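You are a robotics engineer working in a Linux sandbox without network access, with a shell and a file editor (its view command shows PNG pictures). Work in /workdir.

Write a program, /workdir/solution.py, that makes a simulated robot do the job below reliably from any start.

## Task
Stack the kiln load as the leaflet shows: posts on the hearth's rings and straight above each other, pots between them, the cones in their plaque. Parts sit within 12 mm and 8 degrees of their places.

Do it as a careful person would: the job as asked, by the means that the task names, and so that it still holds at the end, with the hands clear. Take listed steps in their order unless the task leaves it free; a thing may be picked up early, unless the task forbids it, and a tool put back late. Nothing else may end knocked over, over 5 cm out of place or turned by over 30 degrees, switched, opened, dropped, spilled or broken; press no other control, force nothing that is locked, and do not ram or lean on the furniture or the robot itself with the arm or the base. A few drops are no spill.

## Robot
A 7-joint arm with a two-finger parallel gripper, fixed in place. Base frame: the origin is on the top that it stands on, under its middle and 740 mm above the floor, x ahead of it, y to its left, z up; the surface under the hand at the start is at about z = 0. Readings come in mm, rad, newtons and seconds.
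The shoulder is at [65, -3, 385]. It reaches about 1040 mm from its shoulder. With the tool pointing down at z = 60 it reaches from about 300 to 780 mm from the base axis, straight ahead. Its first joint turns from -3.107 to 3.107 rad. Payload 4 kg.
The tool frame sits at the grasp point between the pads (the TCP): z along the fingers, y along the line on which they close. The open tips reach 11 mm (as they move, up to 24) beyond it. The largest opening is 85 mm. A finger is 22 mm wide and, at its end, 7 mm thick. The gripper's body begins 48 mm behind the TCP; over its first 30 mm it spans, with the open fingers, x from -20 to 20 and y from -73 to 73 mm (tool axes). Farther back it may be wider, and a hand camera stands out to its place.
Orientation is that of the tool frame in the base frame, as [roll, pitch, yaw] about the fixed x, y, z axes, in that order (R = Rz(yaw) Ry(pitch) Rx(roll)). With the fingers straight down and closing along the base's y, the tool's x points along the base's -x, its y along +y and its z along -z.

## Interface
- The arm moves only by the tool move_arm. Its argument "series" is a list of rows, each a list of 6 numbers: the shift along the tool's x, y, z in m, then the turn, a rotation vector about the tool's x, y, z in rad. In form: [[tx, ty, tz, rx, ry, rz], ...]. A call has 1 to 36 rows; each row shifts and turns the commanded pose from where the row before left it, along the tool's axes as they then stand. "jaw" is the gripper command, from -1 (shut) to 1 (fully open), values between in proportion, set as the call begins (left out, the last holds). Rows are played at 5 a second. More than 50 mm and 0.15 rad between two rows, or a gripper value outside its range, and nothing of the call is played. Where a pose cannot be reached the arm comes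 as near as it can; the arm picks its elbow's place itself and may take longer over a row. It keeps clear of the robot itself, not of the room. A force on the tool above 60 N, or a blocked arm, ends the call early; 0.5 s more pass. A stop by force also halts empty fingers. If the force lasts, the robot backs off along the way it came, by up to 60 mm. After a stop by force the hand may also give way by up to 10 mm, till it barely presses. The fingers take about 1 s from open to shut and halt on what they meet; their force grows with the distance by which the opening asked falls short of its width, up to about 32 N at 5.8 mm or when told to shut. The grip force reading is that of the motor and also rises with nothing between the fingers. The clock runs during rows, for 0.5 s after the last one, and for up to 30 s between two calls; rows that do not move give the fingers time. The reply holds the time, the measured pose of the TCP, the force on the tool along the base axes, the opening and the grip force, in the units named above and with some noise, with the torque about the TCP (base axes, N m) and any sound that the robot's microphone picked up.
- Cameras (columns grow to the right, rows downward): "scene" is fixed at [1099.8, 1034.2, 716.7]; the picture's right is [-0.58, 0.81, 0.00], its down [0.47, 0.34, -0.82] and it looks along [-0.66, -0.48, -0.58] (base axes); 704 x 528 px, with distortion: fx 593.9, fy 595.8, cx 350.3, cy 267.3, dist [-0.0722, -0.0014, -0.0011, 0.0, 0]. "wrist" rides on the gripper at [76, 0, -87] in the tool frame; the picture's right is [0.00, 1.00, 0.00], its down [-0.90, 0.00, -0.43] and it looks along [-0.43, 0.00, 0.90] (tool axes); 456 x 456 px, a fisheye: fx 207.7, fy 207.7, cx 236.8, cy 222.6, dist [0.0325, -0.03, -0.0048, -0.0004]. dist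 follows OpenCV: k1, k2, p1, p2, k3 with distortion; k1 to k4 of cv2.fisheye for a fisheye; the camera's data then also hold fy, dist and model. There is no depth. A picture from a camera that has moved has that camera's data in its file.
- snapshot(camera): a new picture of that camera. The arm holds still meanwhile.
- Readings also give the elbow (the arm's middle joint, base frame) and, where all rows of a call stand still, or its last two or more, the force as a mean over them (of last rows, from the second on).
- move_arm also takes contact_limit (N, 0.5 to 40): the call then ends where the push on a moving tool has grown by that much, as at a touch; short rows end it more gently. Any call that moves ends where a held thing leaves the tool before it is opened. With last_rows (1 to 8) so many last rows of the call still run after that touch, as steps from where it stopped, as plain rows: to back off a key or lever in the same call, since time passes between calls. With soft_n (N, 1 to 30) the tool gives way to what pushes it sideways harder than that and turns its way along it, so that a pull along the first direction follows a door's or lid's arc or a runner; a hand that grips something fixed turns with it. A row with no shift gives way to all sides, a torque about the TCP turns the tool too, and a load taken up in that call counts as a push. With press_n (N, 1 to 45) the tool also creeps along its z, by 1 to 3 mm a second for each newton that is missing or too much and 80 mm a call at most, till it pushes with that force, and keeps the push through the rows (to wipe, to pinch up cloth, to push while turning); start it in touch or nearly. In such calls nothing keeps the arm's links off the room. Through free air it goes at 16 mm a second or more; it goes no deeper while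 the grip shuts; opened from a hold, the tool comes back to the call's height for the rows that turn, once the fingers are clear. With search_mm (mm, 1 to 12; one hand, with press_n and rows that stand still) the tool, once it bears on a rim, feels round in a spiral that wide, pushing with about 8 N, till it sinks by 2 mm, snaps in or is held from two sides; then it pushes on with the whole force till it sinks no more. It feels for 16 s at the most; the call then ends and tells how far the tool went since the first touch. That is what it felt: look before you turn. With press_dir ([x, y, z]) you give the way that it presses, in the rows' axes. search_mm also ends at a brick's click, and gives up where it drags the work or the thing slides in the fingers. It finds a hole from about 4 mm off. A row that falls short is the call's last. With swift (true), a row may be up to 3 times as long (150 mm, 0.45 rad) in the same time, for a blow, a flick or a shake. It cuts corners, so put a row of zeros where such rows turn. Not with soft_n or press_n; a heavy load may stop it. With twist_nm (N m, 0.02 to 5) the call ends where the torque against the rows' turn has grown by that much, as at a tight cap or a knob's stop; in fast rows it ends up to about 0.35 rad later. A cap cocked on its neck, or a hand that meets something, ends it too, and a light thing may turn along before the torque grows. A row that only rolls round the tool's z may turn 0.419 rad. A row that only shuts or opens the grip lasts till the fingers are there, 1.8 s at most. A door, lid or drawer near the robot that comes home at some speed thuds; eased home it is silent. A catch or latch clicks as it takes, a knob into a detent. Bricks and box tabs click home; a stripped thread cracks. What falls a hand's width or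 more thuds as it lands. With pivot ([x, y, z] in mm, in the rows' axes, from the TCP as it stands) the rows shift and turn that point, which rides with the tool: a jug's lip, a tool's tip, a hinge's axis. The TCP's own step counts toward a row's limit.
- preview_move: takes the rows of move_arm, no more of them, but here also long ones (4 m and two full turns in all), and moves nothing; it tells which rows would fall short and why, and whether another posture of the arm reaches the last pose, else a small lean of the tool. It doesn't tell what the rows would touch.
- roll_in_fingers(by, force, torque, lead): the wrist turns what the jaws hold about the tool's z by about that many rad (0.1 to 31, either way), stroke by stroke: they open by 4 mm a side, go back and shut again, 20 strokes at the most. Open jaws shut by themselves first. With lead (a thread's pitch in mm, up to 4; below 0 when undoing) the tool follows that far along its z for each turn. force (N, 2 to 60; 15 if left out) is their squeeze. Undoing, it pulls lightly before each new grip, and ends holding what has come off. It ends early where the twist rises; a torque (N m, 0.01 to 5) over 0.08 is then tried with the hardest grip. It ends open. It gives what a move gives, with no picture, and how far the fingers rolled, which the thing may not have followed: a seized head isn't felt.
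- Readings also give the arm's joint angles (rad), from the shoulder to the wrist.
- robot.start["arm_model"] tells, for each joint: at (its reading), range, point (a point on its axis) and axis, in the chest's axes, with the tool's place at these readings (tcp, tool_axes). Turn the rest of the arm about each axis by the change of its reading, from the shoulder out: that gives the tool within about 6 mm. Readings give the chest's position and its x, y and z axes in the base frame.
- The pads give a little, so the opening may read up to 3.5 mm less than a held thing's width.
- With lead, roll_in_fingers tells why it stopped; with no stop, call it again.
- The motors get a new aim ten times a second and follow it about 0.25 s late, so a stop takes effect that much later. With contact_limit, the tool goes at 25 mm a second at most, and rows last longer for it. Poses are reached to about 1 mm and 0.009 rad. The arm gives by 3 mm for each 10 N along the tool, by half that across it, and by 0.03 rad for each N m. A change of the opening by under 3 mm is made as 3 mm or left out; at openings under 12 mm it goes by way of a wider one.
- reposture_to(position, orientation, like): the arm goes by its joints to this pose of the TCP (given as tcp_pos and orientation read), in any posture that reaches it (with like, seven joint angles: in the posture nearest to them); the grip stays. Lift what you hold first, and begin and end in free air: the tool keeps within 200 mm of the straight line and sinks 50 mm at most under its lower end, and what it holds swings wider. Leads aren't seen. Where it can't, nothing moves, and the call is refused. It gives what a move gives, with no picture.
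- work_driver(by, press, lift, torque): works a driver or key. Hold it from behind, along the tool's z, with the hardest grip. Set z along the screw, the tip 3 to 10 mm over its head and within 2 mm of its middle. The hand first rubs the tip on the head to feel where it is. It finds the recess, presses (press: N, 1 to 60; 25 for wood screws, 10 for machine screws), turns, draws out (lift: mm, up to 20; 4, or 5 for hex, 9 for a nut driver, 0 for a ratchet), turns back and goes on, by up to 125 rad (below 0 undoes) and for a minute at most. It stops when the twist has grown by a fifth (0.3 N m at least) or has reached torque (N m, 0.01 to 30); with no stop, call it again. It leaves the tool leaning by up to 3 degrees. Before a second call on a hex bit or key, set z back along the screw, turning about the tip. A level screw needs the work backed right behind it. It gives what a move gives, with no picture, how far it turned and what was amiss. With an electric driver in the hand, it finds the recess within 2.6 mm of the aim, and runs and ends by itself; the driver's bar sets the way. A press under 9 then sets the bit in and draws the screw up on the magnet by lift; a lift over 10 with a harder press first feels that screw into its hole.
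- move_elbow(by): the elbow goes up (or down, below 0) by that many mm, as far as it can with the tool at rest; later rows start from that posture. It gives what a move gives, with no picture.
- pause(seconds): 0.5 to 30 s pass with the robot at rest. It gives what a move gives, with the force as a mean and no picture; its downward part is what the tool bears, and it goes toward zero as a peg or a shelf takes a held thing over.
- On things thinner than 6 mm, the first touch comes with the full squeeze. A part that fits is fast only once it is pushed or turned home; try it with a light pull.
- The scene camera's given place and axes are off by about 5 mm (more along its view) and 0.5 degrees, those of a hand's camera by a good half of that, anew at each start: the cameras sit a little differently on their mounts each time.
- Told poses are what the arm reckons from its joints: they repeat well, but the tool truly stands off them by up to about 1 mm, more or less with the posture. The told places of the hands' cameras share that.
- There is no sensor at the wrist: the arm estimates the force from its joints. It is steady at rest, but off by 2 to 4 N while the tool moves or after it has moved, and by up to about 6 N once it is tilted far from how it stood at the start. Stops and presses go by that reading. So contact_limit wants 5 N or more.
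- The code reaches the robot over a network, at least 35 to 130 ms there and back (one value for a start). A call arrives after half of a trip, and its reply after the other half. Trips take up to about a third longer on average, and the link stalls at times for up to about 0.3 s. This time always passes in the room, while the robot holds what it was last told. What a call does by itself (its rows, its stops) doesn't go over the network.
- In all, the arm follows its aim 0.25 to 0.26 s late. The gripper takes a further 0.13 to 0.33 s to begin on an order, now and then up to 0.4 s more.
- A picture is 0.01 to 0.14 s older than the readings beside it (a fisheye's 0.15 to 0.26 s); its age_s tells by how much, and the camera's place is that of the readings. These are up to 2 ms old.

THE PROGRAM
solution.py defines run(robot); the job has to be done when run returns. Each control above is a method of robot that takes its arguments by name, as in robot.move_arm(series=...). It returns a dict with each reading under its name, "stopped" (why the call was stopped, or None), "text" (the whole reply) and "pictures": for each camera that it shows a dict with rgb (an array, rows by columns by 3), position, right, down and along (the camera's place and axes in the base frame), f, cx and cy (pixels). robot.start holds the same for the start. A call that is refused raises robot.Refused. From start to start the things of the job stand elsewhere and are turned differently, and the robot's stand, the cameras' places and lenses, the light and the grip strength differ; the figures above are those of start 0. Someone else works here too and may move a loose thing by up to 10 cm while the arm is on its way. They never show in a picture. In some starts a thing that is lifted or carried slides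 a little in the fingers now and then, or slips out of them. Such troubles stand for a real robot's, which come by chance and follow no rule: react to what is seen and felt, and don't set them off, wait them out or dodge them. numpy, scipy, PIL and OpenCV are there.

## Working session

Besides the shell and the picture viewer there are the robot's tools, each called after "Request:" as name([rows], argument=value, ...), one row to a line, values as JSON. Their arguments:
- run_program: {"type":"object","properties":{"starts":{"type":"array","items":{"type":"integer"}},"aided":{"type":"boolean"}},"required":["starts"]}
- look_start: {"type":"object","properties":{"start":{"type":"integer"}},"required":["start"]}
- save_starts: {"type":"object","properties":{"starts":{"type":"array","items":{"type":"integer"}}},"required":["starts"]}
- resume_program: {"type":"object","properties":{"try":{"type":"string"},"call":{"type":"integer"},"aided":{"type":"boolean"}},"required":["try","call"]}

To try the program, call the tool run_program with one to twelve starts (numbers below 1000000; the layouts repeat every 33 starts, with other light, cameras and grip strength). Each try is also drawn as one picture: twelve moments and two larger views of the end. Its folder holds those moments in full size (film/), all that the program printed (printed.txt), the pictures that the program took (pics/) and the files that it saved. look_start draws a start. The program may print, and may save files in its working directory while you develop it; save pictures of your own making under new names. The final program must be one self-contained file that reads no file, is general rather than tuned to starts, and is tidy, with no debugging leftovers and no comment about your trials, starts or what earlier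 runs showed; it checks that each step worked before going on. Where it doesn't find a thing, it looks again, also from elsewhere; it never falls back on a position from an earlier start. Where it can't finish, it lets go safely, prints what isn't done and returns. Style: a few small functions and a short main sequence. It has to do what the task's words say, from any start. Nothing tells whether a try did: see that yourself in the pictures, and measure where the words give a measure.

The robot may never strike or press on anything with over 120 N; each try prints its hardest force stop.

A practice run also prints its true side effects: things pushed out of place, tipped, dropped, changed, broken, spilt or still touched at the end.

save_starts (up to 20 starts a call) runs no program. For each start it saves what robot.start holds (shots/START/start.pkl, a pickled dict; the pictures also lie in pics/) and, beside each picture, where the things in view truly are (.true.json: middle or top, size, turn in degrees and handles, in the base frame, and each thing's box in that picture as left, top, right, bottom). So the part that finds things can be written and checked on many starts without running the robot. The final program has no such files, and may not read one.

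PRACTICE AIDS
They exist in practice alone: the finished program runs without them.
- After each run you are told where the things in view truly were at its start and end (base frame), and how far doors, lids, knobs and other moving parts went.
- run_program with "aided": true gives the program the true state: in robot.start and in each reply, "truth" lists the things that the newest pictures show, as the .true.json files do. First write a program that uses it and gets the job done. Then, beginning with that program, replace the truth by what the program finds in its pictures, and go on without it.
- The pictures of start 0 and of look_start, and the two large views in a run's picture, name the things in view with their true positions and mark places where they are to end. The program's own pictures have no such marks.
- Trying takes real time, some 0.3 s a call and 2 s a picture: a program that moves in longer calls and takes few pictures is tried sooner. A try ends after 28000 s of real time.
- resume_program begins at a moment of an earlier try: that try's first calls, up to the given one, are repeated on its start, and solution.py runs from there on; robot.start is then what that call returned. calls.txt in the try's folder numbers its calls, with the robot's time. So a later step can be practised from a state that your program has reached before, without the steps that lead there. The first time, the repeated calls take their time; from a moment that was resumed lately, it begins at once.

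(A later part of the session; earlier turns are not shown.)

```bash
cd /workdir && cat src/c_see.py
```

```text
# ---------------------------------------------------------------- seeing

def sample(image, pixels, border=cv2.BORDER_REPLICATE):
    grid = np.atleast_3d(pixels).astype(np.float32) if pixels.ndim == 3 else pixels[None].astype(np.float32)
    values = cv2.remap(image, grid, None, cv2.INTER_LINEAR, borderMode=border)
    return values if pixels.ndim == 3 else values[0]


def edge_directions(image, noise):
    """Cosine and sine of twice the direction across the edges, fading out where there is only noise."""
    gx, gy = (cv2.Sobel(image, cv2.CV_32F, *order, scale=1 / 8) for order in ((1, 0), (0, 1)))
    xx, xy, yy = (gx * gx).sum(2), (gx * gy).sum(2), (gy * gy).sum(2)
    return np.dstack([xx - yy, 2 * xy]) / (xx + yy + noise ** 2)[..., None]


class Camera:
    """What is learnt about a camera: how it sits on its mount, and its colour cast."""

    def __init__(self):
        self.offset, self.cast = np.eye(4), np.zeros(2)


class View:
    """One picture, with the hand masked out."""

    def __init__(self, picture, camera, tool=None, opening=0.0):
        self.camera, self.fisheye, self.dist = camera, picture["model"] == "fisheye", picture["dist"]
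        self.focal, self.centre = np.array([picture["f"], picture["fy"]]), np.array([picture["cx"], picture["cy"]])
        self.told = shift(*picture["position"])
        self.told[:3, :3] = np.transpose([picture["right"], picture["down"], picture["along"]])
        light = np.log(cv2.GaussianBlur(picture["rgb"].astype(np.float32), (0, 0), 0.7) + 8)
        self.tints = cv2.GaussianBlur(light[..., ::2] - light[..., 1:2], (0, 0), 0.5)
        self.image = np.dstack([light.mean(2), 2 * self.tints])
        self.edges = edge_directions(self.image, 0.025)
        rows, columns = np.indices(self.image.shape[:2])
        blown = (picture["rgb"] > 246).sum(2).astype(np.float32)
        self.glare, self.blank = np.float32(blown > 1), np.float32(cv2.erode(blown, np.ones((5, 5))) > 2)
        self.clear = np.ones(rows.shape, np.float32)
        if self.fisheye:
            self.clear[np.hypot(columns - self.centre[0], rows - self.centre[1]) > len(rows) / 2 - 5] = 0
            balls = hand_balls(opening)
            centres = apply(tool, balls[balls[:, 2] > -95, :3])
            sizes = self.focal[0] * balls[balls[:, 2] > -95, 3] / norm(centres - self.pose[:3, 3], axis=1)
            for pixel, size in zip(self.project(centres), sizes):
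                cv2.circle(self.clear, [int(v) for v in pixel], int(size + 6), 0, -1)

    @property
    def pose(self):
        return self.told @ self.camera.offset

    def project(self, points):
        local = apply(inv(self.pose), points)
        k, flat = self.dist, local[..., :2]
        if self.fisheye:
            angle = np.minimum(np.arctan2(norm(flat, axis=-1), local[..., 2]), 1.4)[..., None]
            return unit(flat) * angle * np.polyval([*k[::-1], 1], angle ** 2) * self.focal + self.centre
        flat = np.clip(flat / np.maximum(local[..., 2:], 1), -1, 1)
        square = (flat ** 2).sum(-1, keepdims=True)
        return flat * np.polyval([k[1], k[0], 1], square) * self.focal + self.centre

    def shows(self, pixels):
        return sample(self.clear, pixels, cv2.BORDER_CONSTANT) > 0.99

    def likeness(self, kind, pixels):
        """How well the colour at these pixels suits the kind, from 0 to 1. Glare suits every kind a little."""
        miss = sample(self.tints, pixels) - self.camera.cast - kind.tint
        along = miss @ unit(np.array(kind.tint))
        spread = 0.08 + 0.4 * norm(kind.tint)
        off = (along / spread) ** 2 + ((miss ** 2).sum(-1) - along ** 2) / (0.45 * spread) ** 2
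        return np.maximum(np.exp(-off / 2), 0.4 * sample(self.glare, pixels))


def outline(thing, view):
    """Points and tangents along a thing's silhouette, its top's edge and its marks, where the view shows them."""
    rings, eye = thing.kind.rings, apply(inv(thing.pose), view.pose[:3, 3])
    corners = rings.reshape(-1, 3)
    axes = np.linalg.svd([corners.mean(0) - eye])[2]
    rays = (corners - eye) @ axes.T
    hull = cv2.convexHull((rays[:, 1:] / rays[:, :1]).astype(np.float32) * 1000, returnPoints=False).ravel()
    keep = np.abs(hull // rings.shape[1] - np.roll(hull, 1) // rings.shape[1]) <= 1
    loops = [thing.kind.rim, *thing.kind.marks] if eye[2] > thing.kind.height else []
    starts = np.vstack([corners[hull][keep], *loops])
    ways = np.vstack([corners[np.roll(hull, 1)][keep], *(np.roll(loop, 1, 0) for loop in loops)]) - starts
    pixels = view.project(apply(thing.pose, [starts, starts + ways]))
    ends = np.cumsum(norm(pixels[1] - pixels[0], axis=1) + 1e-6)
    count = int(np.clip(ends[-1] / 2, 8, 160))
    index, part = np.divmod(np.interp((np.arange(count) + 0.5) / count * ends[-1], [0, *ends], range(len(ends) + 1)), 1)
    index = index.astype(int)
    points = apply(thing.pose, starts[index] + ways[index] * part[:, None])
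    pixels = view.project(points)
    normals = unit(view.project(points + unit(ways[index]) @ thing.pose[:3, :3].T) - pixels)[:, ::-1] * [1, -1]
    shown = view.shows(pixels) & (sample(view.blank, pixels) < 0.5)
    return points[shown], pixels[shown], normals[shown], shown.mean()


def edge_misses(thing, view, reach):
    """For each outline point: how many pixels the nearest edge is off, and how that changes with the point."""
    points, pixels, normals, _ = outline(thing, view)
    if len(points) < 4:
        return np.zeros((0, 3)), np.zeros((0, 3)), np.zeros(0)
    steps = np.arange(-reach - 0.75, reach + 0.8, 0.25)
    profile = sample(view.image, pixels[:, None] + normals[:, None] * steps[:, None])
    slope = norm(profile[:, 6:] - profile[:, :-6], axis=2)
    left, mid, right = slope[:, :-2], slope[:, 1:-1], slope[:, 2:]
    peaks = np.sqrt(mid) * (mid >= left) * (mid >= right) * (mid > 0.03) * np.exp(-(steps[4:-4] / reach) ** 2)
    rows, best = np.arange(len(points)), peaks.argmax(1)
    a, b, c = left[rows, best], mid[rows, best], right[rows, best]
    misses = steps[4:-4][best] + 0.125 * (a - c) / np.minimum(a - 2 * b + c, -1e-9)
    slopes = ((view.project(points + np.eye(3)[:, None] * 0.1) - pixels) * normals).sum(2).T / 0.1
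    found = peaks.max(1) > 0
    return points[found], slopes[found], misses[found]


def adjust(things, views, freedom, frame=None, camera_freedom=np.zeros(6), reaches=(6, 5, 4, 3, 2, 2, 1.5)):
    """Fits the things' outlines to the edges in the views.

    freedom tells how far each may shift (mm) and turn (rad) along the axes of the frame, by default
    the base's axes at its middle. With camera_freedom the camera's place on its mount is fitted too."""
    scales = np.r_[camera_freedom, np.tile(freedom, len(things))]
    total = np.zeros(len(scales))
    for reach in reaches:
        frames = [shift(*thing.middle) if frame is None else frame for thing in things]
        matrix, vector = np.eye(len(scales)), -total
        for (i, thing), view in product(enumerate(things, 1), views):
            points, slopes, misses = edge_misses(thing, view, reach)
            rows = np.zeros((len(points), len(scales)))
            for column, about, sign in ((0, view.pose, -1), (6 * i, frames[i - 1], 1)):
                moments = np.cross(points - about[:3, 3], slopes)
                rows[:, column:column + 6] = sign * np.c_[slopes @ about[:3, :3], moments @ about[:3, :3]]
            weighted = (rows * scales).T / (1 + (3 * misses / reach) ** 2)
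            matrix += weighted @ (rows * scales)
            vector += weighted @ misses
        step = np.linalg.solve(matrix, vector)
        total += step
        moves = [shift(*part[:3]) @ spin(part[3:]) for part in (step * scales).reshape(-1, 6)]
        views[0].camera.offset = views[0].camera.offset @ moves[0]
        for thing, about, move in zip(things, frames, moves[1:]):
            thing.pose = about @ move @ inv(about) @ thing.pose


def match(thing, views):
    """How well the views bear a thing out: by its edges, by its colour, and how much of it they show."""
    sums = np.zeros(3)
    for view in views:
        _, pixels, normals, share = outline(thing, view)
        if share > 0.3:
            x, y = normals.T
            edges = (sample(view.edges, pixels) * np.c_[x * x - y * y, 2 * x * y]).sum(1)
            inner = view.project(thing.middle) * 0.4 + pixels * 0.6
            sums += share * np.array([edges.mean(), view.likeness(thing.kind, inner).mean(), 1])
    return (*sums[:2] / max(sums[2], 1e-6), sums[2])


def likely_places(kind, views, area, level, count):
    """Upright poses at which the views, seen from above, show the edge of the kind's top and its colour."""
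    cell = 2.0 if kind.radius < 30 else 4.0
    low, high = np.array(area[0]), np.array(area[1])
    grid = low + np.dstack(np.meshgrid(*(np.arange(0, span, cell) for span in high - low)))
    yaws = np.arange(0, kind.repeat or 1, 400 / kind.radius if kind.radius > 30 else 360)
    scores, weights = 0, 0.3
    for view in views:
        top, body = (view.project(np.dstack([grid, np.full(grid.shape[:2], level + part * kind.height)]))
                     for part in (1, 0.4))
        shown = view.shows(top).astype(np.float32)
        edges = edge_directions(sample(view.image, top), 0.025) * shown[..., None]
        likeness, size = view.likeness(kind, body).astype(np.float32) * view.shows(body), 0.5 * kind.radius / cell
        blobs = cv2.GaussianBlur(likeness, (0, 0), min(size, 5)) - cv2.GaussianBlur(likeness, (0, 0), 2.2 * size)
        rims = [rim_scores(edges, apply(turn("z", yaw), kind.rim)[:, :2] / cell) for yaw in yaws]
        scores = scores + np.array([cv2.dilate(rim + blobs, np.ones((3, 3))) for rim in rims]) * shown
        weights = weights + shown
    best, poses = cv2.GaussianBlur((scores / weights).max(0), (0, 0), 1), []
    for _ in range(count):
        row, column = np.unravel_index(best.argmax(), best.shape)
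        poses.append(shift(*grid[row, column], level) @ turn("z", yaws[scores[:, row, column].argmax()]))
        cv2.circle(best, (int(column), int(row)), int(max(kind.radius / 2, 20) / cell), -1, -1)
    return poses


def rim_scores(edges, polygon):
    """At each cell, how well the edge directions round it follow the polygon."""
    half = int(np.abs(polygon).max()) + 2
    template = np.zeros((2 * half + 1, 2 * half + 1, 2), np.float32)
    for a, b in zip(polygon, np.roll(polygon, 1, 0)):
        angle = 2 * np.radians(bearing(b - a) + 90)
        cv2.line(template, *(np.round([a, b]).astype(int) + half).tolist(), (np.cos(angle), np.sin(angle)))
    template /= max(norm(template, axis=2).sum(), 30)
    return sum(cv2.filter2D(edges[..., i], -1, template[..., i], borderType=cv2.BORDER_CONSTANT) for i in (0, 1))


def freedom(kind, rise=0.0, tilt=0.0):
    """How far a standing thing may shift and turn in a fit."""
    return np.array([20, 20, rise, tilt, tilt, 0.4 if kind.repeat or tilt else 0])


def quality(thing, views):
    edges, colour, shown = match(thing, views)
    return edges * min(1.0, colour / 0.4) * min(1.0, shown / 0.5)


def best_fit(kind, poses, views, free, frame=None):
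    things = [Thing(kind, pose) for pose in poses]
    for thing in things:
        adjust([thing], views, free, frame, reaches=(5, 5, 4, 3, 2, 1.5))
    return max(things, key=lambda thing: quality(thing, views))


def resting(kind, pose, floor):
    """The pose let down till the part bears on the floor, or on what that stands on."""
    points = apply(pose, np.linspace(kind.rings * [0, 0, 1], kind.rings, 5).reshape(-1, 3))
    return shift(z=(np.where(floor.under(points), floor.top, floor.pose[2, 3]) - points[:, 2]).max()) @ pose


def standing(kind, pose, views, floor):
    """The best fit of a part that stands near the pose."""
    poses = [resting(kind, pose @ turn("z", yaw), floor) for yaw in range(0, 120 if kind in CONES else 1, 30)]
    return Thing(kind, resting(kind, best_fit(kind, poses, views, freedom(kind)).pose, floor))


def standing_or_fallen(thing, views, floor):
    """The standing part, or one that leans or lies there if the views bear that out better."""
    kind, (edges, colour, _) = thing.kind, match(thing, views)
    if edges > 0.85 or colour < 0.25 or not kind.tilts:
        return thing
    poses = [resting(kind, shift(*thing.middle) @ turn("z", yaw) @ turn("x", tilt) @ shift(z=-kind.height / 2), floor)
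             for tilt in kind.tilts for yaw in range(0, 360, 30)]
    other = best_fit(kind, poses, views, freedom(kind, rise=3, tilt=0.2))
    say('      tilted?', kind.name, thing.middle, round(quality(thing, views), 2), other.middle, round(lean(other.pose)), round(quality(other, views), 2))  # DEV
    return other if 12 < lean(other.pose) < 130 and quality(other, views) > quality(thing, views) + 0.06 else thing


def find_parts(kind, count, views, floors, known):
    """Up to count parts of a kind on or beside the floors, other than the things already known."""
    def is_new(thing, others):
        return all(other.distance(thing.middle) > 3 for other in others)

    def best(things, least):
        chosen = []
        for thing in sorted(things, key=lambda thing: -quality(thing, views)):
            chosen += [thing] * bool(quality(thing, views) > least and is_new(thing, known + chosen))
        return chosen[:count]

    guesses, candidates = [], []
    for floor in floors:
        area = floor.corners.min(0)[:2] - 110, floor.corners.max(0)[:2] + 110
        for pose in likely_places(kind, views, area, floor.top, count + 6):
            if is_new(Thing(kind, pose), known) and match(Thing(kind, pose), views)[1] > 0.15:
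                guesses.append((standing(kind, pose, views, floor), floor))
    for thing, floor in sorted(guesses, key=lambda guess: -quality(guess[0], views)):
        if len(best(candidates, 0.58)) < count:
            candidates.append(standing_or_fallen(thing, views, floor))
    return best(candidates, 0.45)


def find_hearth(views):
    """The hearth, turned so that its board lies round it as the views show; or None."""
    places = likely_places(HEARTH, views, [(-300, -900), (1000, 900)], BOARD, 3)
    hearth = best_fit(HEARTH, [pose @ turn("z", yaw) for pose in places for yaw in (0, 60)], views, freedom(HEARTH))
    poses = [hearth.pose @ turn("z", yaw) for yaw in range(0, 360, 60)]
    boards = [ware_board(pose)[0] for pose in poses]
    for board in boards:
        adjust([board], views, freedom(HEARTH))
    edges = [match(board, views)[0] for board in boards]
    say('   board', np.array(edges), match(hearth, views)[0])  # DEV
    return Thing(HEARTH, poses[np.argmax(edges)]) if min(max(edges), match(hearth, views)[0]) > 0.35 else None


def find_leaflet(views, hearth):
    """The white sheet that leans behind the board, by its being bluer than the table round it."""
    rim = np.array([(x, 0, 0) for x in range(-200, 201, 20)] + [(x, 0, z) for x in (-210, 210) for z in range(10, 290, 14)])
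    inward = np.array([(-np.sign(x), 0, 0) if z else (0, 0, 1) for x, _, z in rim]) * 10
    stands = np.array([hearth.pose @ turn("z", yaw) @ turn("x", 30) for yaw in range(-36, 37, 4)])
    offsets = np.array([(x, y, -BOARD) for x in range(-450, 451, 15) for y in range(-330, -100, 10)])
    offsets = offsets @ hearth.pose[:3, :3].T
    scores = 0
    for view in views:
        inner, outer = (view.project((offsets[None, :, None] + np.array([apply(stand, points) for stand in stands])[:, None])
                                     .reshape(-1, len(rim), 3)) for points in (rim + inward, rim - inward))
        steps = (sample(view.image, inner) - sample(view.image, outer)) @ [0.5, -0.25, 0.5]
        scores = scores + (np.clip(steps, -0.25, 0.25) * view.shows(inner) * view.shows(outer)).sum(1)
    best = zip(*np.divmod(np.argsort(-scores)[:8], len(offsets)))
    return best_fit(LEAFLET, [shift(*offsets[j]) @ stands[i] for i, j in best], views, np.array([20, 20, 0, 0, 0, 0.2]))
```

```bash
cd /workdir && cat src/d_arm.py src/e_plan.py
```

```text
# ---------------------------------------------------------------- the arm

class Trouble(Exception):
    """A step did not work out."""


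def through(poses, step):
    """Poses a row apart on straight lines through the given ones, without the first."""
    found = []
    for a, b in zip(poses, poses[1:]):
        way, about = b[:3, 3] - a[:3, 3], rotvec(b @ inv(a))
        count = int(max(norm(way), norm(about) / 0.003) / step) + 1
        found += [shift(*part * way) @ turned(a, spin(part * about)) for part in np.arange(1, count + 1) / count]
    return found


class Arm:
    """Moves the arm, and relates its joint angles to the tool's pose."""

    def __init__(self, robot):
        self.robot, self.reading, model = robot, robot.start, robot.start["arm_model"]
        points = np.add([*model["point"], model["tcp"]], robot.start["chest position"])
        self.shoulder, self.lengths = np.r_[points[0, :2], points[1, 2]], norm(np.diff(points[1::2], axis=0), axis=1)
        self.limits = np.array(model["range"])
        self.limits[0, 1] = 1.83        # beyond this the upper arm meets the pole on its stand
        self.pose, self.shut = self.measured, False

    @property
    def measured(self):
        return shift(*self.reading["tcp_pos"]) @ spin(Rotation.from_euler("xyz", self.reading["orientation"]).as_rotvec())

    @property
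    def joints(self):
        return np.array(self.reading["joint angles"])

    @property
    def width(self):
        return self.reading["gripper_width"]

    @property
    def holding(self):
        return self.shut and self.width > 4

    def slack(self, joints):
        return np.minimum(joints - self.limits[:, 0], self.limits[:, 1] - joints).min(-1)

    def forward(self, joints):
        """The tool's poses, the elbow's and the wrist's places for rows of joint angles."""
        upper = Rotation.from_euler("ZYZ", joints[:, :3] * [1, 1, -1])
        fore = upper * Rotation.from_rotvec(joints[:, 3:4] * [0, 1, 0])
        hand = fore * Rotation.from_euler("ZYZ", joints[:, 4:] * [-1, 1, -1] + [0, 0, np.pi])
        links = [link.apply([0, 0, length]) for link, length in zip((upper, fore, hand), self.lengths)]
        elbow, wrist, tool = self.shoulder + np.cumsum(links, axis=0)
        poses = np.tile(np.eye(4), (len(joints), 1, 1))
        poses[:, :3, :3], poses[:, :3, 3] = hand.as_matrix(), tool
        return poses, elbow, wrist

    def postures(self, poses, twist=0.0):
        """Joint angles for tool poses: the elbow up but away from the pole, the fifth joint near twist."""
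        a, b, c = self.lengths
        x, y, z = (wrist := poses[:, :3, 3] - c * poses[:, :3, 2] - self.shoulder).T
        elbow = np.arccos(np.clip((x * x + y * y + z * z - a * a - b * b) / (2 * a * b), -1, 1))
        pitch = np.arctan2(np.hypot(x, y), z) - np.arctan2(b * np.sin(elbow), a + b * np.cos(elbow))
        swivel = Rotation.from_rotvec(unit(wrist) * 1.6 * np.maximum(np.arctan2(y, x) - 1.66, 0)[:, None])
        arm = np.c_[np.arctan2(y, x), pitch, 0 * x]
        upper = swivel * Rotation.from_euler("ZYZ", arm)
        arm = np.where(swivel.magnitude()[:, None] > 0, upper.as_euler("ZYZ") * [1, 1, -1], arm)
        fore = upper * Rotation.from_rotvec(elbow[:, None] * [0, 1, 0])
        fifth, sixth, seventh = (fore.inv() * Rotation.from_matrix(poses[:, :3, :3])).as_euler("ZYZ").T
        flip = np.cos(fifth + twist) < 0
        fifth, seventh = (np.angle(np.exp(1j * (np.pi * flip - angle))) for angle in (fifth, seventh - np.pi))
        return np.c_[arm, elbow, fifth, np.where(flip, -sixth, sixth), seventh]

    def play(self, poses, opening=None, **options):
        """Runs through the poses and comes to rest; tells why it was stopped, if it was."""
        steps = [inv(a) @ b for a, b in zip([self.pose] + poses, poses)]
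        rows = [np.r_[step[:3, 3] / 1000, rotvec(step)].tolist() for step in steps] + [[0.0] * 6] * (1 + bool(poses))
        if opening is not None:
            options["jaw"], self.shut = min(opening / 42.5 - 1, 1.0), opening == 0
        for first in range(0, len(rows), 36):
            self.reading = self.robot.move_arm(series=rows[first:first + 36], **options)
            if self.reading["stopped"]:
                self.pose = self.measured
                return self.reading["stopped"]
        self.pose = ([self.pose] + poses)[-1]

    def confirm(self, stopped):
        if stopped or apart(self.pose, self.measured) > 8:
            self.pose = self.measured
            raise Trouble(stopped or "the arm fell short")

    def go(self, *goals, step=40.0, **options):
        """Goes straight through the goals."""
        self.confirm(self.play(through([self.pose, *goals], step), **options))

    def feel_down(self, goal):
        """Goes slowly to the goal; tells whether it met something on the way."""
        return bool(self.play(through([self.pose, goal], 1.5), contact_limit=6))

    def swing(self, posture):
        """Goes straight by the joints to the posture, in short stretches."""
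        count = int(np.abs(posture - self.joints)[:6].max() / 0.7) + 1
        for joints in np.linspace(self.joints, posture, count + 1)[1:]:
            pose = self.forward(joints[None])[0][0]
            angles = Rotation.from_matrix(pose[:3, :3]).as_euler("xyz")
            try:
                self.reading = self.robot.reposture_to(position=pose[:3, 3].tolist(), orientation=angles.tolist(),
                                                       like=joints.tolist())
                self.pose = pose
                self.confirm(self.reading["stopped"])
            except self.robot.Refused:
                say('   REFUSED hop', joints)  # DEV
                self.go(*self.forward(np.linspace(self.joints, joints, 9)[1:])[0])


# ---------------------------------------------------------------- planning

CARRY_LEVEL = BOARD + VASE.height       # nothing that stands loose on the board is higher
ABOVE = 16.0                            # how high over its place a part is looked at before it is set down
SHELF_SLOPE = shift(x=-70) @ turn("y", -4) @ shift(x=70)    # far side first, which keeps the knuckles off the board
GRIPS = {TALL: [(26, 46, 16)], SHORT: [(26, 28, 14)], CUP: [(48, 34, 14)], DISH: [(49, 22, 13)],
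         VASE: [(44, 22, 12), (25, 56, 8)], PLAQUE: [(34, 11, 7)], **dict.fromkeys(CONES, [(17.5, 15, 5.3)])}


@dataclass
class Hold:
    """The tool's pose in a part's frame as the fingers close and once it hangs in them, and the fingers' widths."""
    closing: np.ndarray
    carrying: np.ndarray
    width: float
    opening: float
    release: float


def holds(kind):
    """A shelf is pinched by its rim. The rest is gripped (width, height on the part, finger length beyond that)."""
    if kind is SHELF:
        return [Hold(shift(81, 0, 6) @ aim(180, tilt, roll), shift(84, 0, 4) @ aim(180, 90, roll), 8, 70 - tilt / 2, 34)
                for tilt, roll in product((90, 62, 55), (90, -90))]
    found = []
    for (width, height, beyond), tilt in product(GRIPS[kind], (0, 15, -15, 30, -30, 45, 60, 75)):
        for heading in (0, 180) if kind in CONES else (0,):
            overlap = min(beyond, 6) if tilt > 40 else beyond
            tool = shift(0, 2.9 * (kind in CONES), height) @ aim(heading, tilt) @ shift(z=overlap - tip_reach(width))
            found.append(Hold(tool, tool, width, width + 16, width + 12))
    return found


def way_out(grasp):
    """The open hand draws back from a part, then rises to where its camera sees it well."""
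    near = grasp @ shift(z=-40)
    return [near, shift(z=45) @ near]


def gaps(poses, balls, obstacles):
    """The gap between the balls and each obstacle (first axis) at each of the tool's poses; 99 if it is wide."""
    points = (poses[..., :3, :3] @ balls[:, :3].T + poses[..., :3, 3:]).swapaxes(-1, -2)
    low, high = (pick(points.reshape(-1, 3) + sign * 65, axis=0) for pick, sign in ((np.min, -1), (np.max, 1)))
    found = np.full((len(obstacles), *poses.shape[:-2]), 99.0)
    for i, obstacle in enumerate(obstacles):
        if (obstacle.corners.max(0) > low).all() and (obstacle.corners.min(0) < high).all():
            found[i] = (obstacle.distance(points) - balls[:, 3]).min(-1)
    return found


def grasp_costs(arm, grasps, opening, obstacles):
    """How awkward each grasp is, for the joints and for what stands round it; infinite if it won't do."""
    ways = np.array([[grasp, grasp @ shift(z=-20), *way_out(grasp), shift(z=25) @ grasp, shift(z=50) @ grasp]
                     for grasp in grasps])
    slack = arm.slack(arm.postures(ways.reshape(-1, 4, 4))).reshape(len(grasps), -1).min(1)
    costs, usable = np.full(len(grasps), np.inf), slack > 0.1
    if usable.any():
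        room = gaps(ways[usable], hand_balls(opening), obstacles).min(-1)
        costs[usable] = np.where(room.min(0) > 0.5, (np.maximum(14 - room, 0) ** 2).sum(0), np.inf)
    return costs + 150 * np.maximum(0.6 - slack, 0) + 25 * (1 + grasps[:, 2, 2])


def load_balls(opening, kind=None, carrying=None):
    """The hand and the part that it carries."""
    corners = apply(inv(carrying), kind.rings[:, ::max(1, kind.rings.shape[1] // 16)].reshape(-1, 3)) if kind else []
    return np.array([*hand_balls(opening), *((*corner, 0) for corner in corners)])


def steeper(pose, tilt):
    """The pose with the fingers no more than tilt from straight down."""
    excess = max(0, 180 - lean(pose) - tilt)
    return turned(pose, spin(unit(np.cross(pose[:3, 2], (0, 0, -1))) * np.radians(excess)))


def clear_over(arm, stops, twists, balls, obstacles):
    """Raises three tool poses till the joints' straight ways between them are free. Gives their postures, or None."""
    shares = np.maximum(1 - np.abs(np.linspace(0, 2, 25)[:, None] - [0, 1, 2]), 0)
    while stops[:, 2, 3].max() < 420:
        postures = arm.postures(stops, twists)
        poses, elbows, wrists = arm.forward(shares @ postures)
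        lowest = (poses[:, 2, :3] @ balls[:, :3].T - balls[:, 3]).min(1) + poses[:, 2, 3]
        forearm = np.min([obstacle.distance(np.linspace(elbows, wrists, 7)).min(0) for obstacle in obstacles], axis=0)
        tight = (lowest < CARRY_LEVEL + 15) | (gaps(poses, balls, obstacles).min(0) < 20) | (forearm < 55)
        if not tight.any():
            return postures if arm.slack(postures).min() > 0.08 else None
        stops[:, 2, 3] += 12 * shares[tight].max(0)
    return None


def route(arm, twist, start, goal, balls, obstacles):
    """A way over everything: the pose to rise to from start, and the postures that lead on to above the goal; or None."""
    first, usual = arm.postures(start[None], twist)[0], arm.postures(goal[None])[0]
    lasts = [last for last in (usual, arm.postures(goal[None], usual[4] + np.pi)[0]) if abs(last[4]) < 2.3]
    for k, (last, tilt) in enumerate(product(sorted(lasts, key=lambda last: norm(last - first)), (90, 45, 0))):
        middle = steeper(arm.forward((first + last)[None] / 2)[0][0], tilt)
        middle[:3, 3] = (start + goal)[:3, 3] / 2
        stops = np.array([start, middle, goal])
        postures = clear_over(arm, stops, np.linspace(first[4], last[4], 3), balls, obstacles)
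        if postures is not None:
            if k: say('route', k)  # DEV
            return stops[0], postures
    return None


def lift_off(thing, grasp):
    """Straight up, after drawing the part out from under the robot's stand if it reaches under it."""
    plate, slide = ROBOT_STAND[0], np.zeros(3)
    while plate.under(thing.corners + slide, 10).any():
        slide[:2] += 5 * unit((thing.middle - plate.middle)[:2])
    return [shift(*slide[:2], rise) @ grasp for rise in (3, 60 if thing.kind is SHELF else 25)]


@dataclass
class Move:
    """A part, how it is held, the tool's poses for taking it and letting it go, and the pose that it then has."""
    thing: Thing
    hold: Hold
    grasp: np.ndarray
    release: np.ndarray
    goal: np.ndarray


def rehearse(arm, move, scenery):
    """Whether there are ways to the part, and with it to its place."""
    thing, hold, others = move.thing, move.hold, [each for each in scenery if each is not move.thing]
    fetch = route(arm, arm.joints[4], arm.pose, way_out(move.grasp)[-1], load_balls(max(arm.width, hold.opening)), scenery)
    return fetch and route(arm, fetch[1][-1, 4], lift_off(thing, move.grasp)[-1], shift(z=ABOVE) @ move.release,
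                           load_balls(hold.width, thing.kind, hold.carrying), others)


def plan_move(arm, things, place, scenery, skip=0):
    """The least awkward move that brings one of the things to the place, or None; the best few may be skipped."""
    kind, options = place.kind, []
    step, slope = (3, SHELF_SLOPE) if kind is SHELF else (kind.repeat or 15, np.eye(4))
    turns = np.array([turn("z", yaw) for yaw in np.arange(0, 360, step)])
    sides = np.r_[turns, shift(z=kind.height) @ turn("x", 180) @ turns] if kind in (TALL, SHORT) else turns
    for hold, thing in product(holds(kind), things):
        others = [each for each in scenery if each is not thing]
        grasps, releases = thing.pose @ sides @ hold.closing, place.pose @ turns @ slope @ hold.carrying
        first, last = arm.postures(grasps)[:, 6:], arm.postures(releases)[:, 6]
        costs = 2 * (np.abs(first - arm.joints[6]) + np.abs(last - first))
        costs += grasp_costs(arm, grasps, hold.opening, others)[:, None]
        if np.isfinite(costs).any():
            costs += grasp_costs(arm, releases, hold.release, others)
        options += [(costs[i, j], Move(thing, hold, grasps[i], releases[j], place.pose @ turns[j]))
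                    for i, j in np.argwhere(costs < np.inf)]
    options.sort(key=lambda option: option[0])
    ranks = np.unique(np.geomspace(1, len(options), 40).astype(int)) - 1 if options else []
    say('   options', len(options), [round(o[0]) for o in options[:3]])  # DEV
    return next((options[rank][1] for rank in np.roll(ranks, -skip) if rehearse(arm, options[rank][1], scenery)), None)
```

```bash
cd /workdir && cat src/f_job.py src/rec.py
```

```text
# ---------------------------------------------------------------- keeping track

LOOKOUTS = [[(-230, 0, 100, 0), (-60, 150, 10, 0), (0, -20, 90, 0), (210, 10, 45, 15)],
            [(-300, 100, 60, 0), (-150, -40, 150, 0), (60, 120, 45, 15), (260, -80, 0, 15)]]
CAMERA_FREEDOM = np.array([3, 3, 3, 0.006, 0.006, 0.006])


def fills(thing, place):
    """Whether the thing sits well at the place."""
    offset, repeat = inv(place.pose) @ thing.pose, thing.kind.repeat
    twist = np.radians((bearing(offset[:3, 0]) + repeat / 2) % repeat - repeat / 2) if repeat else 0
    return thing.kind is place.kind and thing.upright and max(norm(offset[:3, 3]), abs(twist) * thing.kind.radius) < 6


def refit(thing, views):
    """Brings a thing's pose up to date. False if the views show that it is not about where it was."""
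    guesses = [thing.pose @ turn("z", yaw) for yaw in ((0, -20, 20) if thing.kind in CONES else (0,))]
    seen = best_fit(thing.kind, guesses, views, freedom(thing.kind) if thing.upright else freedom(thing.kind, 2, 0.1))
    say('   refit', thing.kind.name, (seen.pose - thing.pose)[:3, 3], round(np.degrees(norm(rotvec(inv(thing.pose) @ seen.pose))), 1), np.array(match(seen, views)), seen.pose[:3, 3])  # DEV
    if quality(seen, views) > 0.45:
        thing.pose = seen.pose
    return thing.pose is seen.pose or match(thing, views)[2] < 0.5


class Bench:
    """The robot at its work, with what it knows of the things round it."""

    def __init__(self, robot):
        self.robot, self.arm, self.camera = robot, Arm(robot), Camera()
        self.fixtures, self.things, self.load = [TABLE, *ROBOT_STAND], [], []
        self.hearth = self.board = self.blocks = None

    def scenery(self, without=None):
        return self.fixtures + [thing for thing in self.things if thing is not without]

    def undone(self):
        return [place for place in self.load if not any(fills(thing, place) for thing in self.things)]

    def loose(self):
        return [thing for thing in self.things if not any(fills(thing, place) for place in self.load)]

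    def look(self):
        picture = self.robot.snapshot(camera="wrist")["pictures"]["wrist"]
        say('   picture', self.robot.count, 't', self.arm.reading['clock'])  # DEV
        return View(picture, self.camera, self.arm.measured, self.arm.width)

    def travel(self, goal, opening=0, carried=None):
        """Goes over everything to above the goal, with the carried thing or with room to open the fingers."""
        arm = self.arm
        balls = (load_balls(arm.width, carried.kind, inv(carried.pose) @ arm.pose) if carried
                 else load_balls(max(arm.width, opening)))
        way = route(arm, arm.joints[4], arm.pose, goal, balls, self.scenery(carried))
        if way is None:
            raise Trouble("no free way")
        raised, (first, *postures) = way
        if apart(raised, arm.pose) > 1:
            arm.go(raised)
        for posture in [first] * int(np.abs(first - arm.joints).max() > 0.4) + postures:
            arm.swing(posture)

    def survey(self, lookouts):
        views = []
        for x, y, heading, tilt in lookouts:
            with suppress(Trouble):
                self.travel(self.hearth.pose @ shift(x, y, 260) @ aim(heading, tilt), opening=85)
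                self.arm.go(self.arm.pose, opening=85)
                views.append(self.look())
        return views

    def locate_hearth(self, scene, view):
        """By the scene camera's picture; else by a new one, or by the wrist camera from one side to the other."""
        hearth = find_hearth([scene]) or find_hearth([View(self.robot.snapshot(camera="scene")["pictures"]["scene"], Camera())])
        views = [view]
        for heading in () if hearth else (75, 45, 15):
            self.travel(turn("z", heading) @ shift(500, 0, 380) @ aim(0))
            self.arm.go(self.arm.pose)
            views.append(self.look())
        self.hearth = hearth or find_hearth(views)
        if self.hearth is None:
            raise Trouble("the hearth was not found")

    def get_bearings(self):
        """Finds the hearth and the leaflet, learns how the wrist camera sits, and finds the parts."""
        scene = View(self.robot.start["pictures"]["scene"], Camera())
        views = [View(self.robot.start["pictures"]["wrist"], self.camera, self.arm.measured, self.arm.width)]
        self.locate_hearth(scene, views[0])
        self.fixtures.append(fixture(box(800, 250, 265), self.hearth.pose @ shift(0, -350, -BOARD)))    # for the leaflet
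        views += self.survey(LOOKOUTS[0])
        adjust([self.hearth], views, freedom(HEARTH), camera_freedom=CAMERA_FREEDOM, reaches=(12, 10, 8, 6, 4, 3, 2, 2))
        self.furnish(views, scene)
        self.take_stock(views)
        adjust([self.hearth, *(thing for thing in self.things if thing.upright)], views, freedom(HEARTH),
               camera_freedom=CAMERA_FREEDOM, reaches=(3, 2, 2, 1.5, 1.5))
        self.furnish(views, scene)
        say('hearth', self.hearth.pose[:3, 3], bearing(self.hearth.pose[:3, 0]), 'camera', self.camera.offset[:3, 3], rotvec(self.camera.offset) * 1000, self.camera.cast)  # DEV
        self.account_for_all(views)

    def furnish(self, views, scene):
        """Sets out what goes with the hearth, and takes the light's colour from the board."""
        self.board, *self.blocks = ware_board(self.hearth.pose)
        self.fixtures = [TABLE, *ROBOT_STAND, self.hearth, self.board, *self.blocks, find_leaflet(views + [scene], self.hearth)]
        self.load = kiln_load(self.hearth.pose)
        points = apply(self.board.pose, list(product(range(-420, 421, 20), range(-150, 151, 20), [BOARD])))
        tints = [sample(view.tints, view.project(points))[view.shows(view.project(points))] for view in views]
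        self.camera.cast = np.median(np.vstack(tints), axis=0) - BOARD_TINT

    def showing(self, thing, views):
        """The views in which nothing stands before the thing."""
        top = apply(thing.pose, (0, 0, 0.8 * thing.kind.height))
        return [view for view in views if not any(other.distance(np.linspace(top, view.pose[:3, 3], 60)).min() < 3
                                                  for other in self.scenery(thing))]

    def take_stock(self, views):
        """Checks the parts that are built in, and finds the others anew."""
        loose = self.loose()
        self.things = [thing for thing in self.things if thing not in loose and refit(thing, self.showing(thing, views))]
        deck = max([self.hearth] + [thing for thing in self.things if thing.kind is SHELF], key=lambda thing: thing.top)
        for kind in PARTS:
            missing = kind.count - sum(thing.kind is kind for thing in self.things)
            floors = [*self.blocks, self.board] if kind is SHELF else [self.board, deck]
            for thing in find_parts(kind, missing, views, floors, self.scenery()) if missing else []:
                say('   found', kind.name, thing.middle, round(lean(thing.pose)), round(quality(thing, views), 2))  # DEV
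                self.things.append(thing)

    def account_for_all(self, views=None):
        """Takes stock, and again from elsewhere if a part is missing."""
        views = views or self.survey(LOOKOUTS[0])
        self.take_stock(views)
        if len(self.things) < len(self.load):
            self.take_stock(views + self.survey(LOOKOUTS[1]))

    def check(self, view):
        """Makes sure that the parts nearby which the view shows are still where they were."""
        for thing in self.things:
            if norm(thing.middle - view.pose[:3, 3]) < 300 and self.showing(thing, [view]):
                if match(thing, [view])[2] > 0.8 and quality(thing, [view]) < 0.25 and not refit(thing, [view]):
                    raise Trouble(f"a {thing.kind.name} has moved")


# ---------------------------------------------------------------- choosing what to do

def spots_aside(bench, thing):
    """A few free places on the board, the nearest to the thing and to the robot first."""
    points = apply(bench.board.pose, list(product(range(-400, 401, 40), range(-120, 121, 40), [BOARD + 20])))
    room = np.min([other.distance(points) for other in bench.scenery() if other.top > BOARD + 1], axis=0)
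    costs = norm(points - thing.middle, axis=1) + 2 * np.maximum(norm(points, axis=1) - 650, 0) - 4 * np.minimum(room, 80)
    for _ in range(5):
        best = points[np.argmin(costs + 1000 * (room < thing.kind.radius + 20))]
        yield Thing(thing.kind, shift(*best[:2], BOARD))
        costs[norm(points - best, axis=1) < 110] = np.inf


def choose_move(bench, skip):
    """The leaflet's next step if it can be done; else a part is stood up or put aside to make way for it."""
    place, loose = bench.undone()[0], bench.loose()
    if place.kind in CONES:
        sockets = apply(next(thing for thing in bench.things if thing.kind is PLAQUE).pose, SOCKETS)[:, :2]
        place.pose[:2, 3] = min(sockets, key=lambda socket: norm(socket - place.pose[:2, 3]))
    strays = [thing for thing in loose if bench.hearth.under(thing.middle)]
    wanted = strays or [thing for thing in loose if thing.kind is place.kind]
    if place.kind is SHELF:
        wanted = sorted(wanted, key=lambda shelf: norm(shelf.middle))[-1:]
    ready = [thing for thing in wanted if thing.kind is place.kind and lean(thing.pose) < 60]
    say('STEP', place.kind.name, place.pose[:3, 3], len(strays), len(wanted), len(ready))  # DEV
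    move = plan_move(bench.arm, ready, place, bench.scenery(), skip)
    neighbours = [other for thing in wanted for other in loose if other.distance(thing.corners).min() < 50]
    aside = (plan_move(bench.arm, [thing], spot, bench.scenery(), skip) for thing in dict.fromkeys(wanted + neighbours)
             if thing.kind is not SHELF for spot in spots_aside(bench, thing))
    move = move or next(filter(None, aside), None)
    if move is None:
        raise Trouble(f"no {place.kind.name} was found that can be brought to its place")
    return move


# ---------------------------------------------------------------- the job

def pick_up(bench, move):
    """Looks at the part from close by, grips it and lifts it off. False if the move has to be planned anew."""
    arm, thing, hold = bench.arm, move.thing, move.hold
    hover, expected = way_out(move.grasp)[-1], thing.pose
    bench.travel(hover, opening=hold.opening)
    views = []
    for side in (0,) if thing.upright else (-35, 35):
        arm.go(shift(z=abs(side) / 2) @ hover @ shift(y=side), opening=hold.opening)
        views.append(bench.look())
    if not refit(thing, views):
        raise Trouble(f"the {thing.kind.name} is not where it was")
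    bench.check(views[-1])
    grasp = move.grasp = thing.pose @ inv(expected) @ move.grasp
    ways = np.array([grasp, *way_out(grasp)])
    if gaps(ways, hand_balls(hold.opening), bench.scenery(thing)).min() < 0:
        return False
    arm.go(*ways[:0:-1], grasp @ shift(z=-25))
    arm.go(grasp, step=5, contact_limit=10)
    arm.go(opening=0)
    say('   grip', arm.width, arm.reading['grip_force'], arm.reading['ft_force'], (inv(grasp) @ arm.measured)[:3, 3])  # DEV
    if thing.kind is not SHELF and abs(arm.width - hold.width) > 4:
        arm.go(opening=hold.opening)
        raise Trouble(f"the fingers missed the {thing.kind.name}")
    arm.go(*lift_off(thing, grasp), step=15)
    thing.pose = arm.pose @ inv(hold.carrying)
    say('   lifted', arm.width, arm.reading['mean force'])  # DEV
    if abs(arm.width - hold.width) > 4:
        raise Trouble(f"the {thing.kind.name} is not held as it should be")
    return True


def slid(bench, move):
    """How the held part has moved in the fingers, as a change of the tool's pose that makes up for it."""
    arm, thing = bench.arm, move.thing
    arm.go(arm.pose)
    view, pads = bench.look(), arm.measured @ shift(z=12)
    thing.pose = arm.measured @ inv(move.hold.carrying)
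    guesses = [shift(z=-drop) @ thing.pose for drop in (0, 6, 12)]
    seen = best_fit(thing.kind, guesses, [view], np.array([2, 0.5, 2, 0.01, 0.05, 0.01]), pads)
    d = inv(pads) @ seen.pose @ inv(thing.pose) @ pads; say('   in hand', arm.width, (seen.pose - thing.pose)[:3, 3], np.degrees(rotvec(d)), np.array(match(thing, [view])), np.array(match(seen, [view])))  # DEV
    if thing.kind is not SHELF and quality(seen, [view]) > quality(thing, [view]) + 0.3:
        thing.pose = seen.pose
    return inv(move.hold.carrying) @ inv(thing.pose) @ arm.measured


def lower(arm, kind, release):
    """Lowers the held part till it stands. A cone that meets its socket's rim is tried a little to the side."""
    aside = [turn("z", yaw) @ shift(x=radius) for radius in (1.3, 2.6) for yaw in range(0, 360, 60)]
    arm.go(shift(z=ABOVE) @ release)
    for offset in [np.eye(4)] + aside * (kind in CONES):
        goal = shift(*offset[:3, 3]) @ release
        if arm.pose[2, 3] < release[2, 3] + 10:
            arm.go(shift(z=2) @ arm.pose, shift(z=arm.pose[2, 3] + 2 - goal[2, 3]) @ goal)
        touched = arm.feel_down(shift(z=-6) @ goal)
        height = (arm.measured - release)[2, 3]
        say('   touch', (arm.measured - release)[:3, 3], arm.reading['ft_force'], touched, arm.width)  # DEV
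        if kind is SHELF and arm.holding and height < 6:
            return arm.go(release)
        if touched and arm.holding and height < (3 if kind in CONES else ABOVE - 2):
            return None
    raise Trouble(f"the {kind.name} did not come to stand")


def set_down(bench, move):
    """Carries the part to its place, lets go once it stands there, and looks at it."""
    arm, thing = bench.arm, move.thing
    bench.travel(shift(z=ABOVE) @ move.release, carried=thing)
    release = move.release @ slid(bench, move)
    if abs(arm.width - move.hold.width) > 4:
        raise Trouble(f"the {thing.kind.name} has slipped")
    lower(arm, thing.kind, release)
    arm.go(opening=move.hold.release)
    thing.pose = move.goal
    near, hover = way_out(arm.pose)
    arm.go(near, near, hover, step=20)
    view = bench.look()
    if not refit(thing, [view]):
        raise Trouble(f"the {thing.kind.name} is not where it was put")
    bench.check(view)


def let_go(bench, move):
    """Puts back what the fingers still hold, and backs off."""
    arm = bench.arm
    if arm.holding:
        move.thing.pose = arm.pose @ inv(move.hold.carrying)
        with suppress(Trouble):
            bench.travel(lift_off(move.thing, move.grasp)[-1], carried=move.thing)
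    if arm.holding:
        arm.feel_down(shift(z=-arm.pose[2, 3]) @ arm.pose)
        arm.play([], opening=move.hold.opening)
    arm.play(through([arm.pose, *way_out(arm.pose)], 20))


def build(bench):
    """Does move after move; after trouble it takes stock, and gives up if that keeps happening."""
    troubles = 0
    for _ in range(2 * len(bench.load)):
        move = None
        try:
            move = choose_move(bench, skip=5 * max(troubles - 1, 0))
            say('   from', move.thing.kind.name, move.thing.pose[:3, 3], 'to', move.goal[:3, 3], 'tilt', round(180 - lean(move.grasp)), round(180 - lean(move.release)), 'width', move.hold.width)  # DEV
            if pick_up(bench, move):
                set_down(bench, move)
                troubles = 0
            if not bench.undone():
                bench.take_stock(bench.survey(LOOKOUTS[0][1::-1]))
        except Trouble as trouble:
            troubles += 1
            print(f"Looking again: {trouble}.")
            say('TROUBLE', trouble, bench.robot.count)  # DEV
            let_go(bench, move)
            bench.account_for_all()
        if troubles > 4 or not bench.undone():
            return


def run(robot):
    robot = Recorder(robot); np.set_printoptions(precision=2, suppress=True, linewidth=200)  # DEV
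    bench = Bench(robot)
    try:
        bench.get_bearings()
        build(bench)
    except Trouble as trouble:
        print(f"Not begun: {trouble}.")
    else:
        missing = ", ".join(place.kind.name for place in bench.undone())
        print(f"Not in place: {missing}." if missing else "The kiln load is stacked.")


# ---- development recorder
import pickle as _pk, time as _time
_LOG = open('log.txt', 'w')
def say(*a): print(*a, file=_LOG, flush=True)
class Recorder:
    def __init__(s, robot):
        s.robot, s.start, s.Refused, s.file = robot, robot.start, robot.Refused, open('calls.pkl', 'wb')
        s.count = -1
        s.keep('start', {}, robot.start)
    def keep(s, name, kw, r):
        s.count += 1
        _pk.dump((name, kw, {**r, 'pictures': {c: {k: v for k, v in p.items() if k != 'rgb'} for c, p in r.get('pictures', {}).items()}}), s.file); s.file.flush()
    def __getattr__(s, name):
        def call(**kw):
            r = getattr(s.robot, name)(**kw); s.keep(name, kw, r); return r
        return call
```

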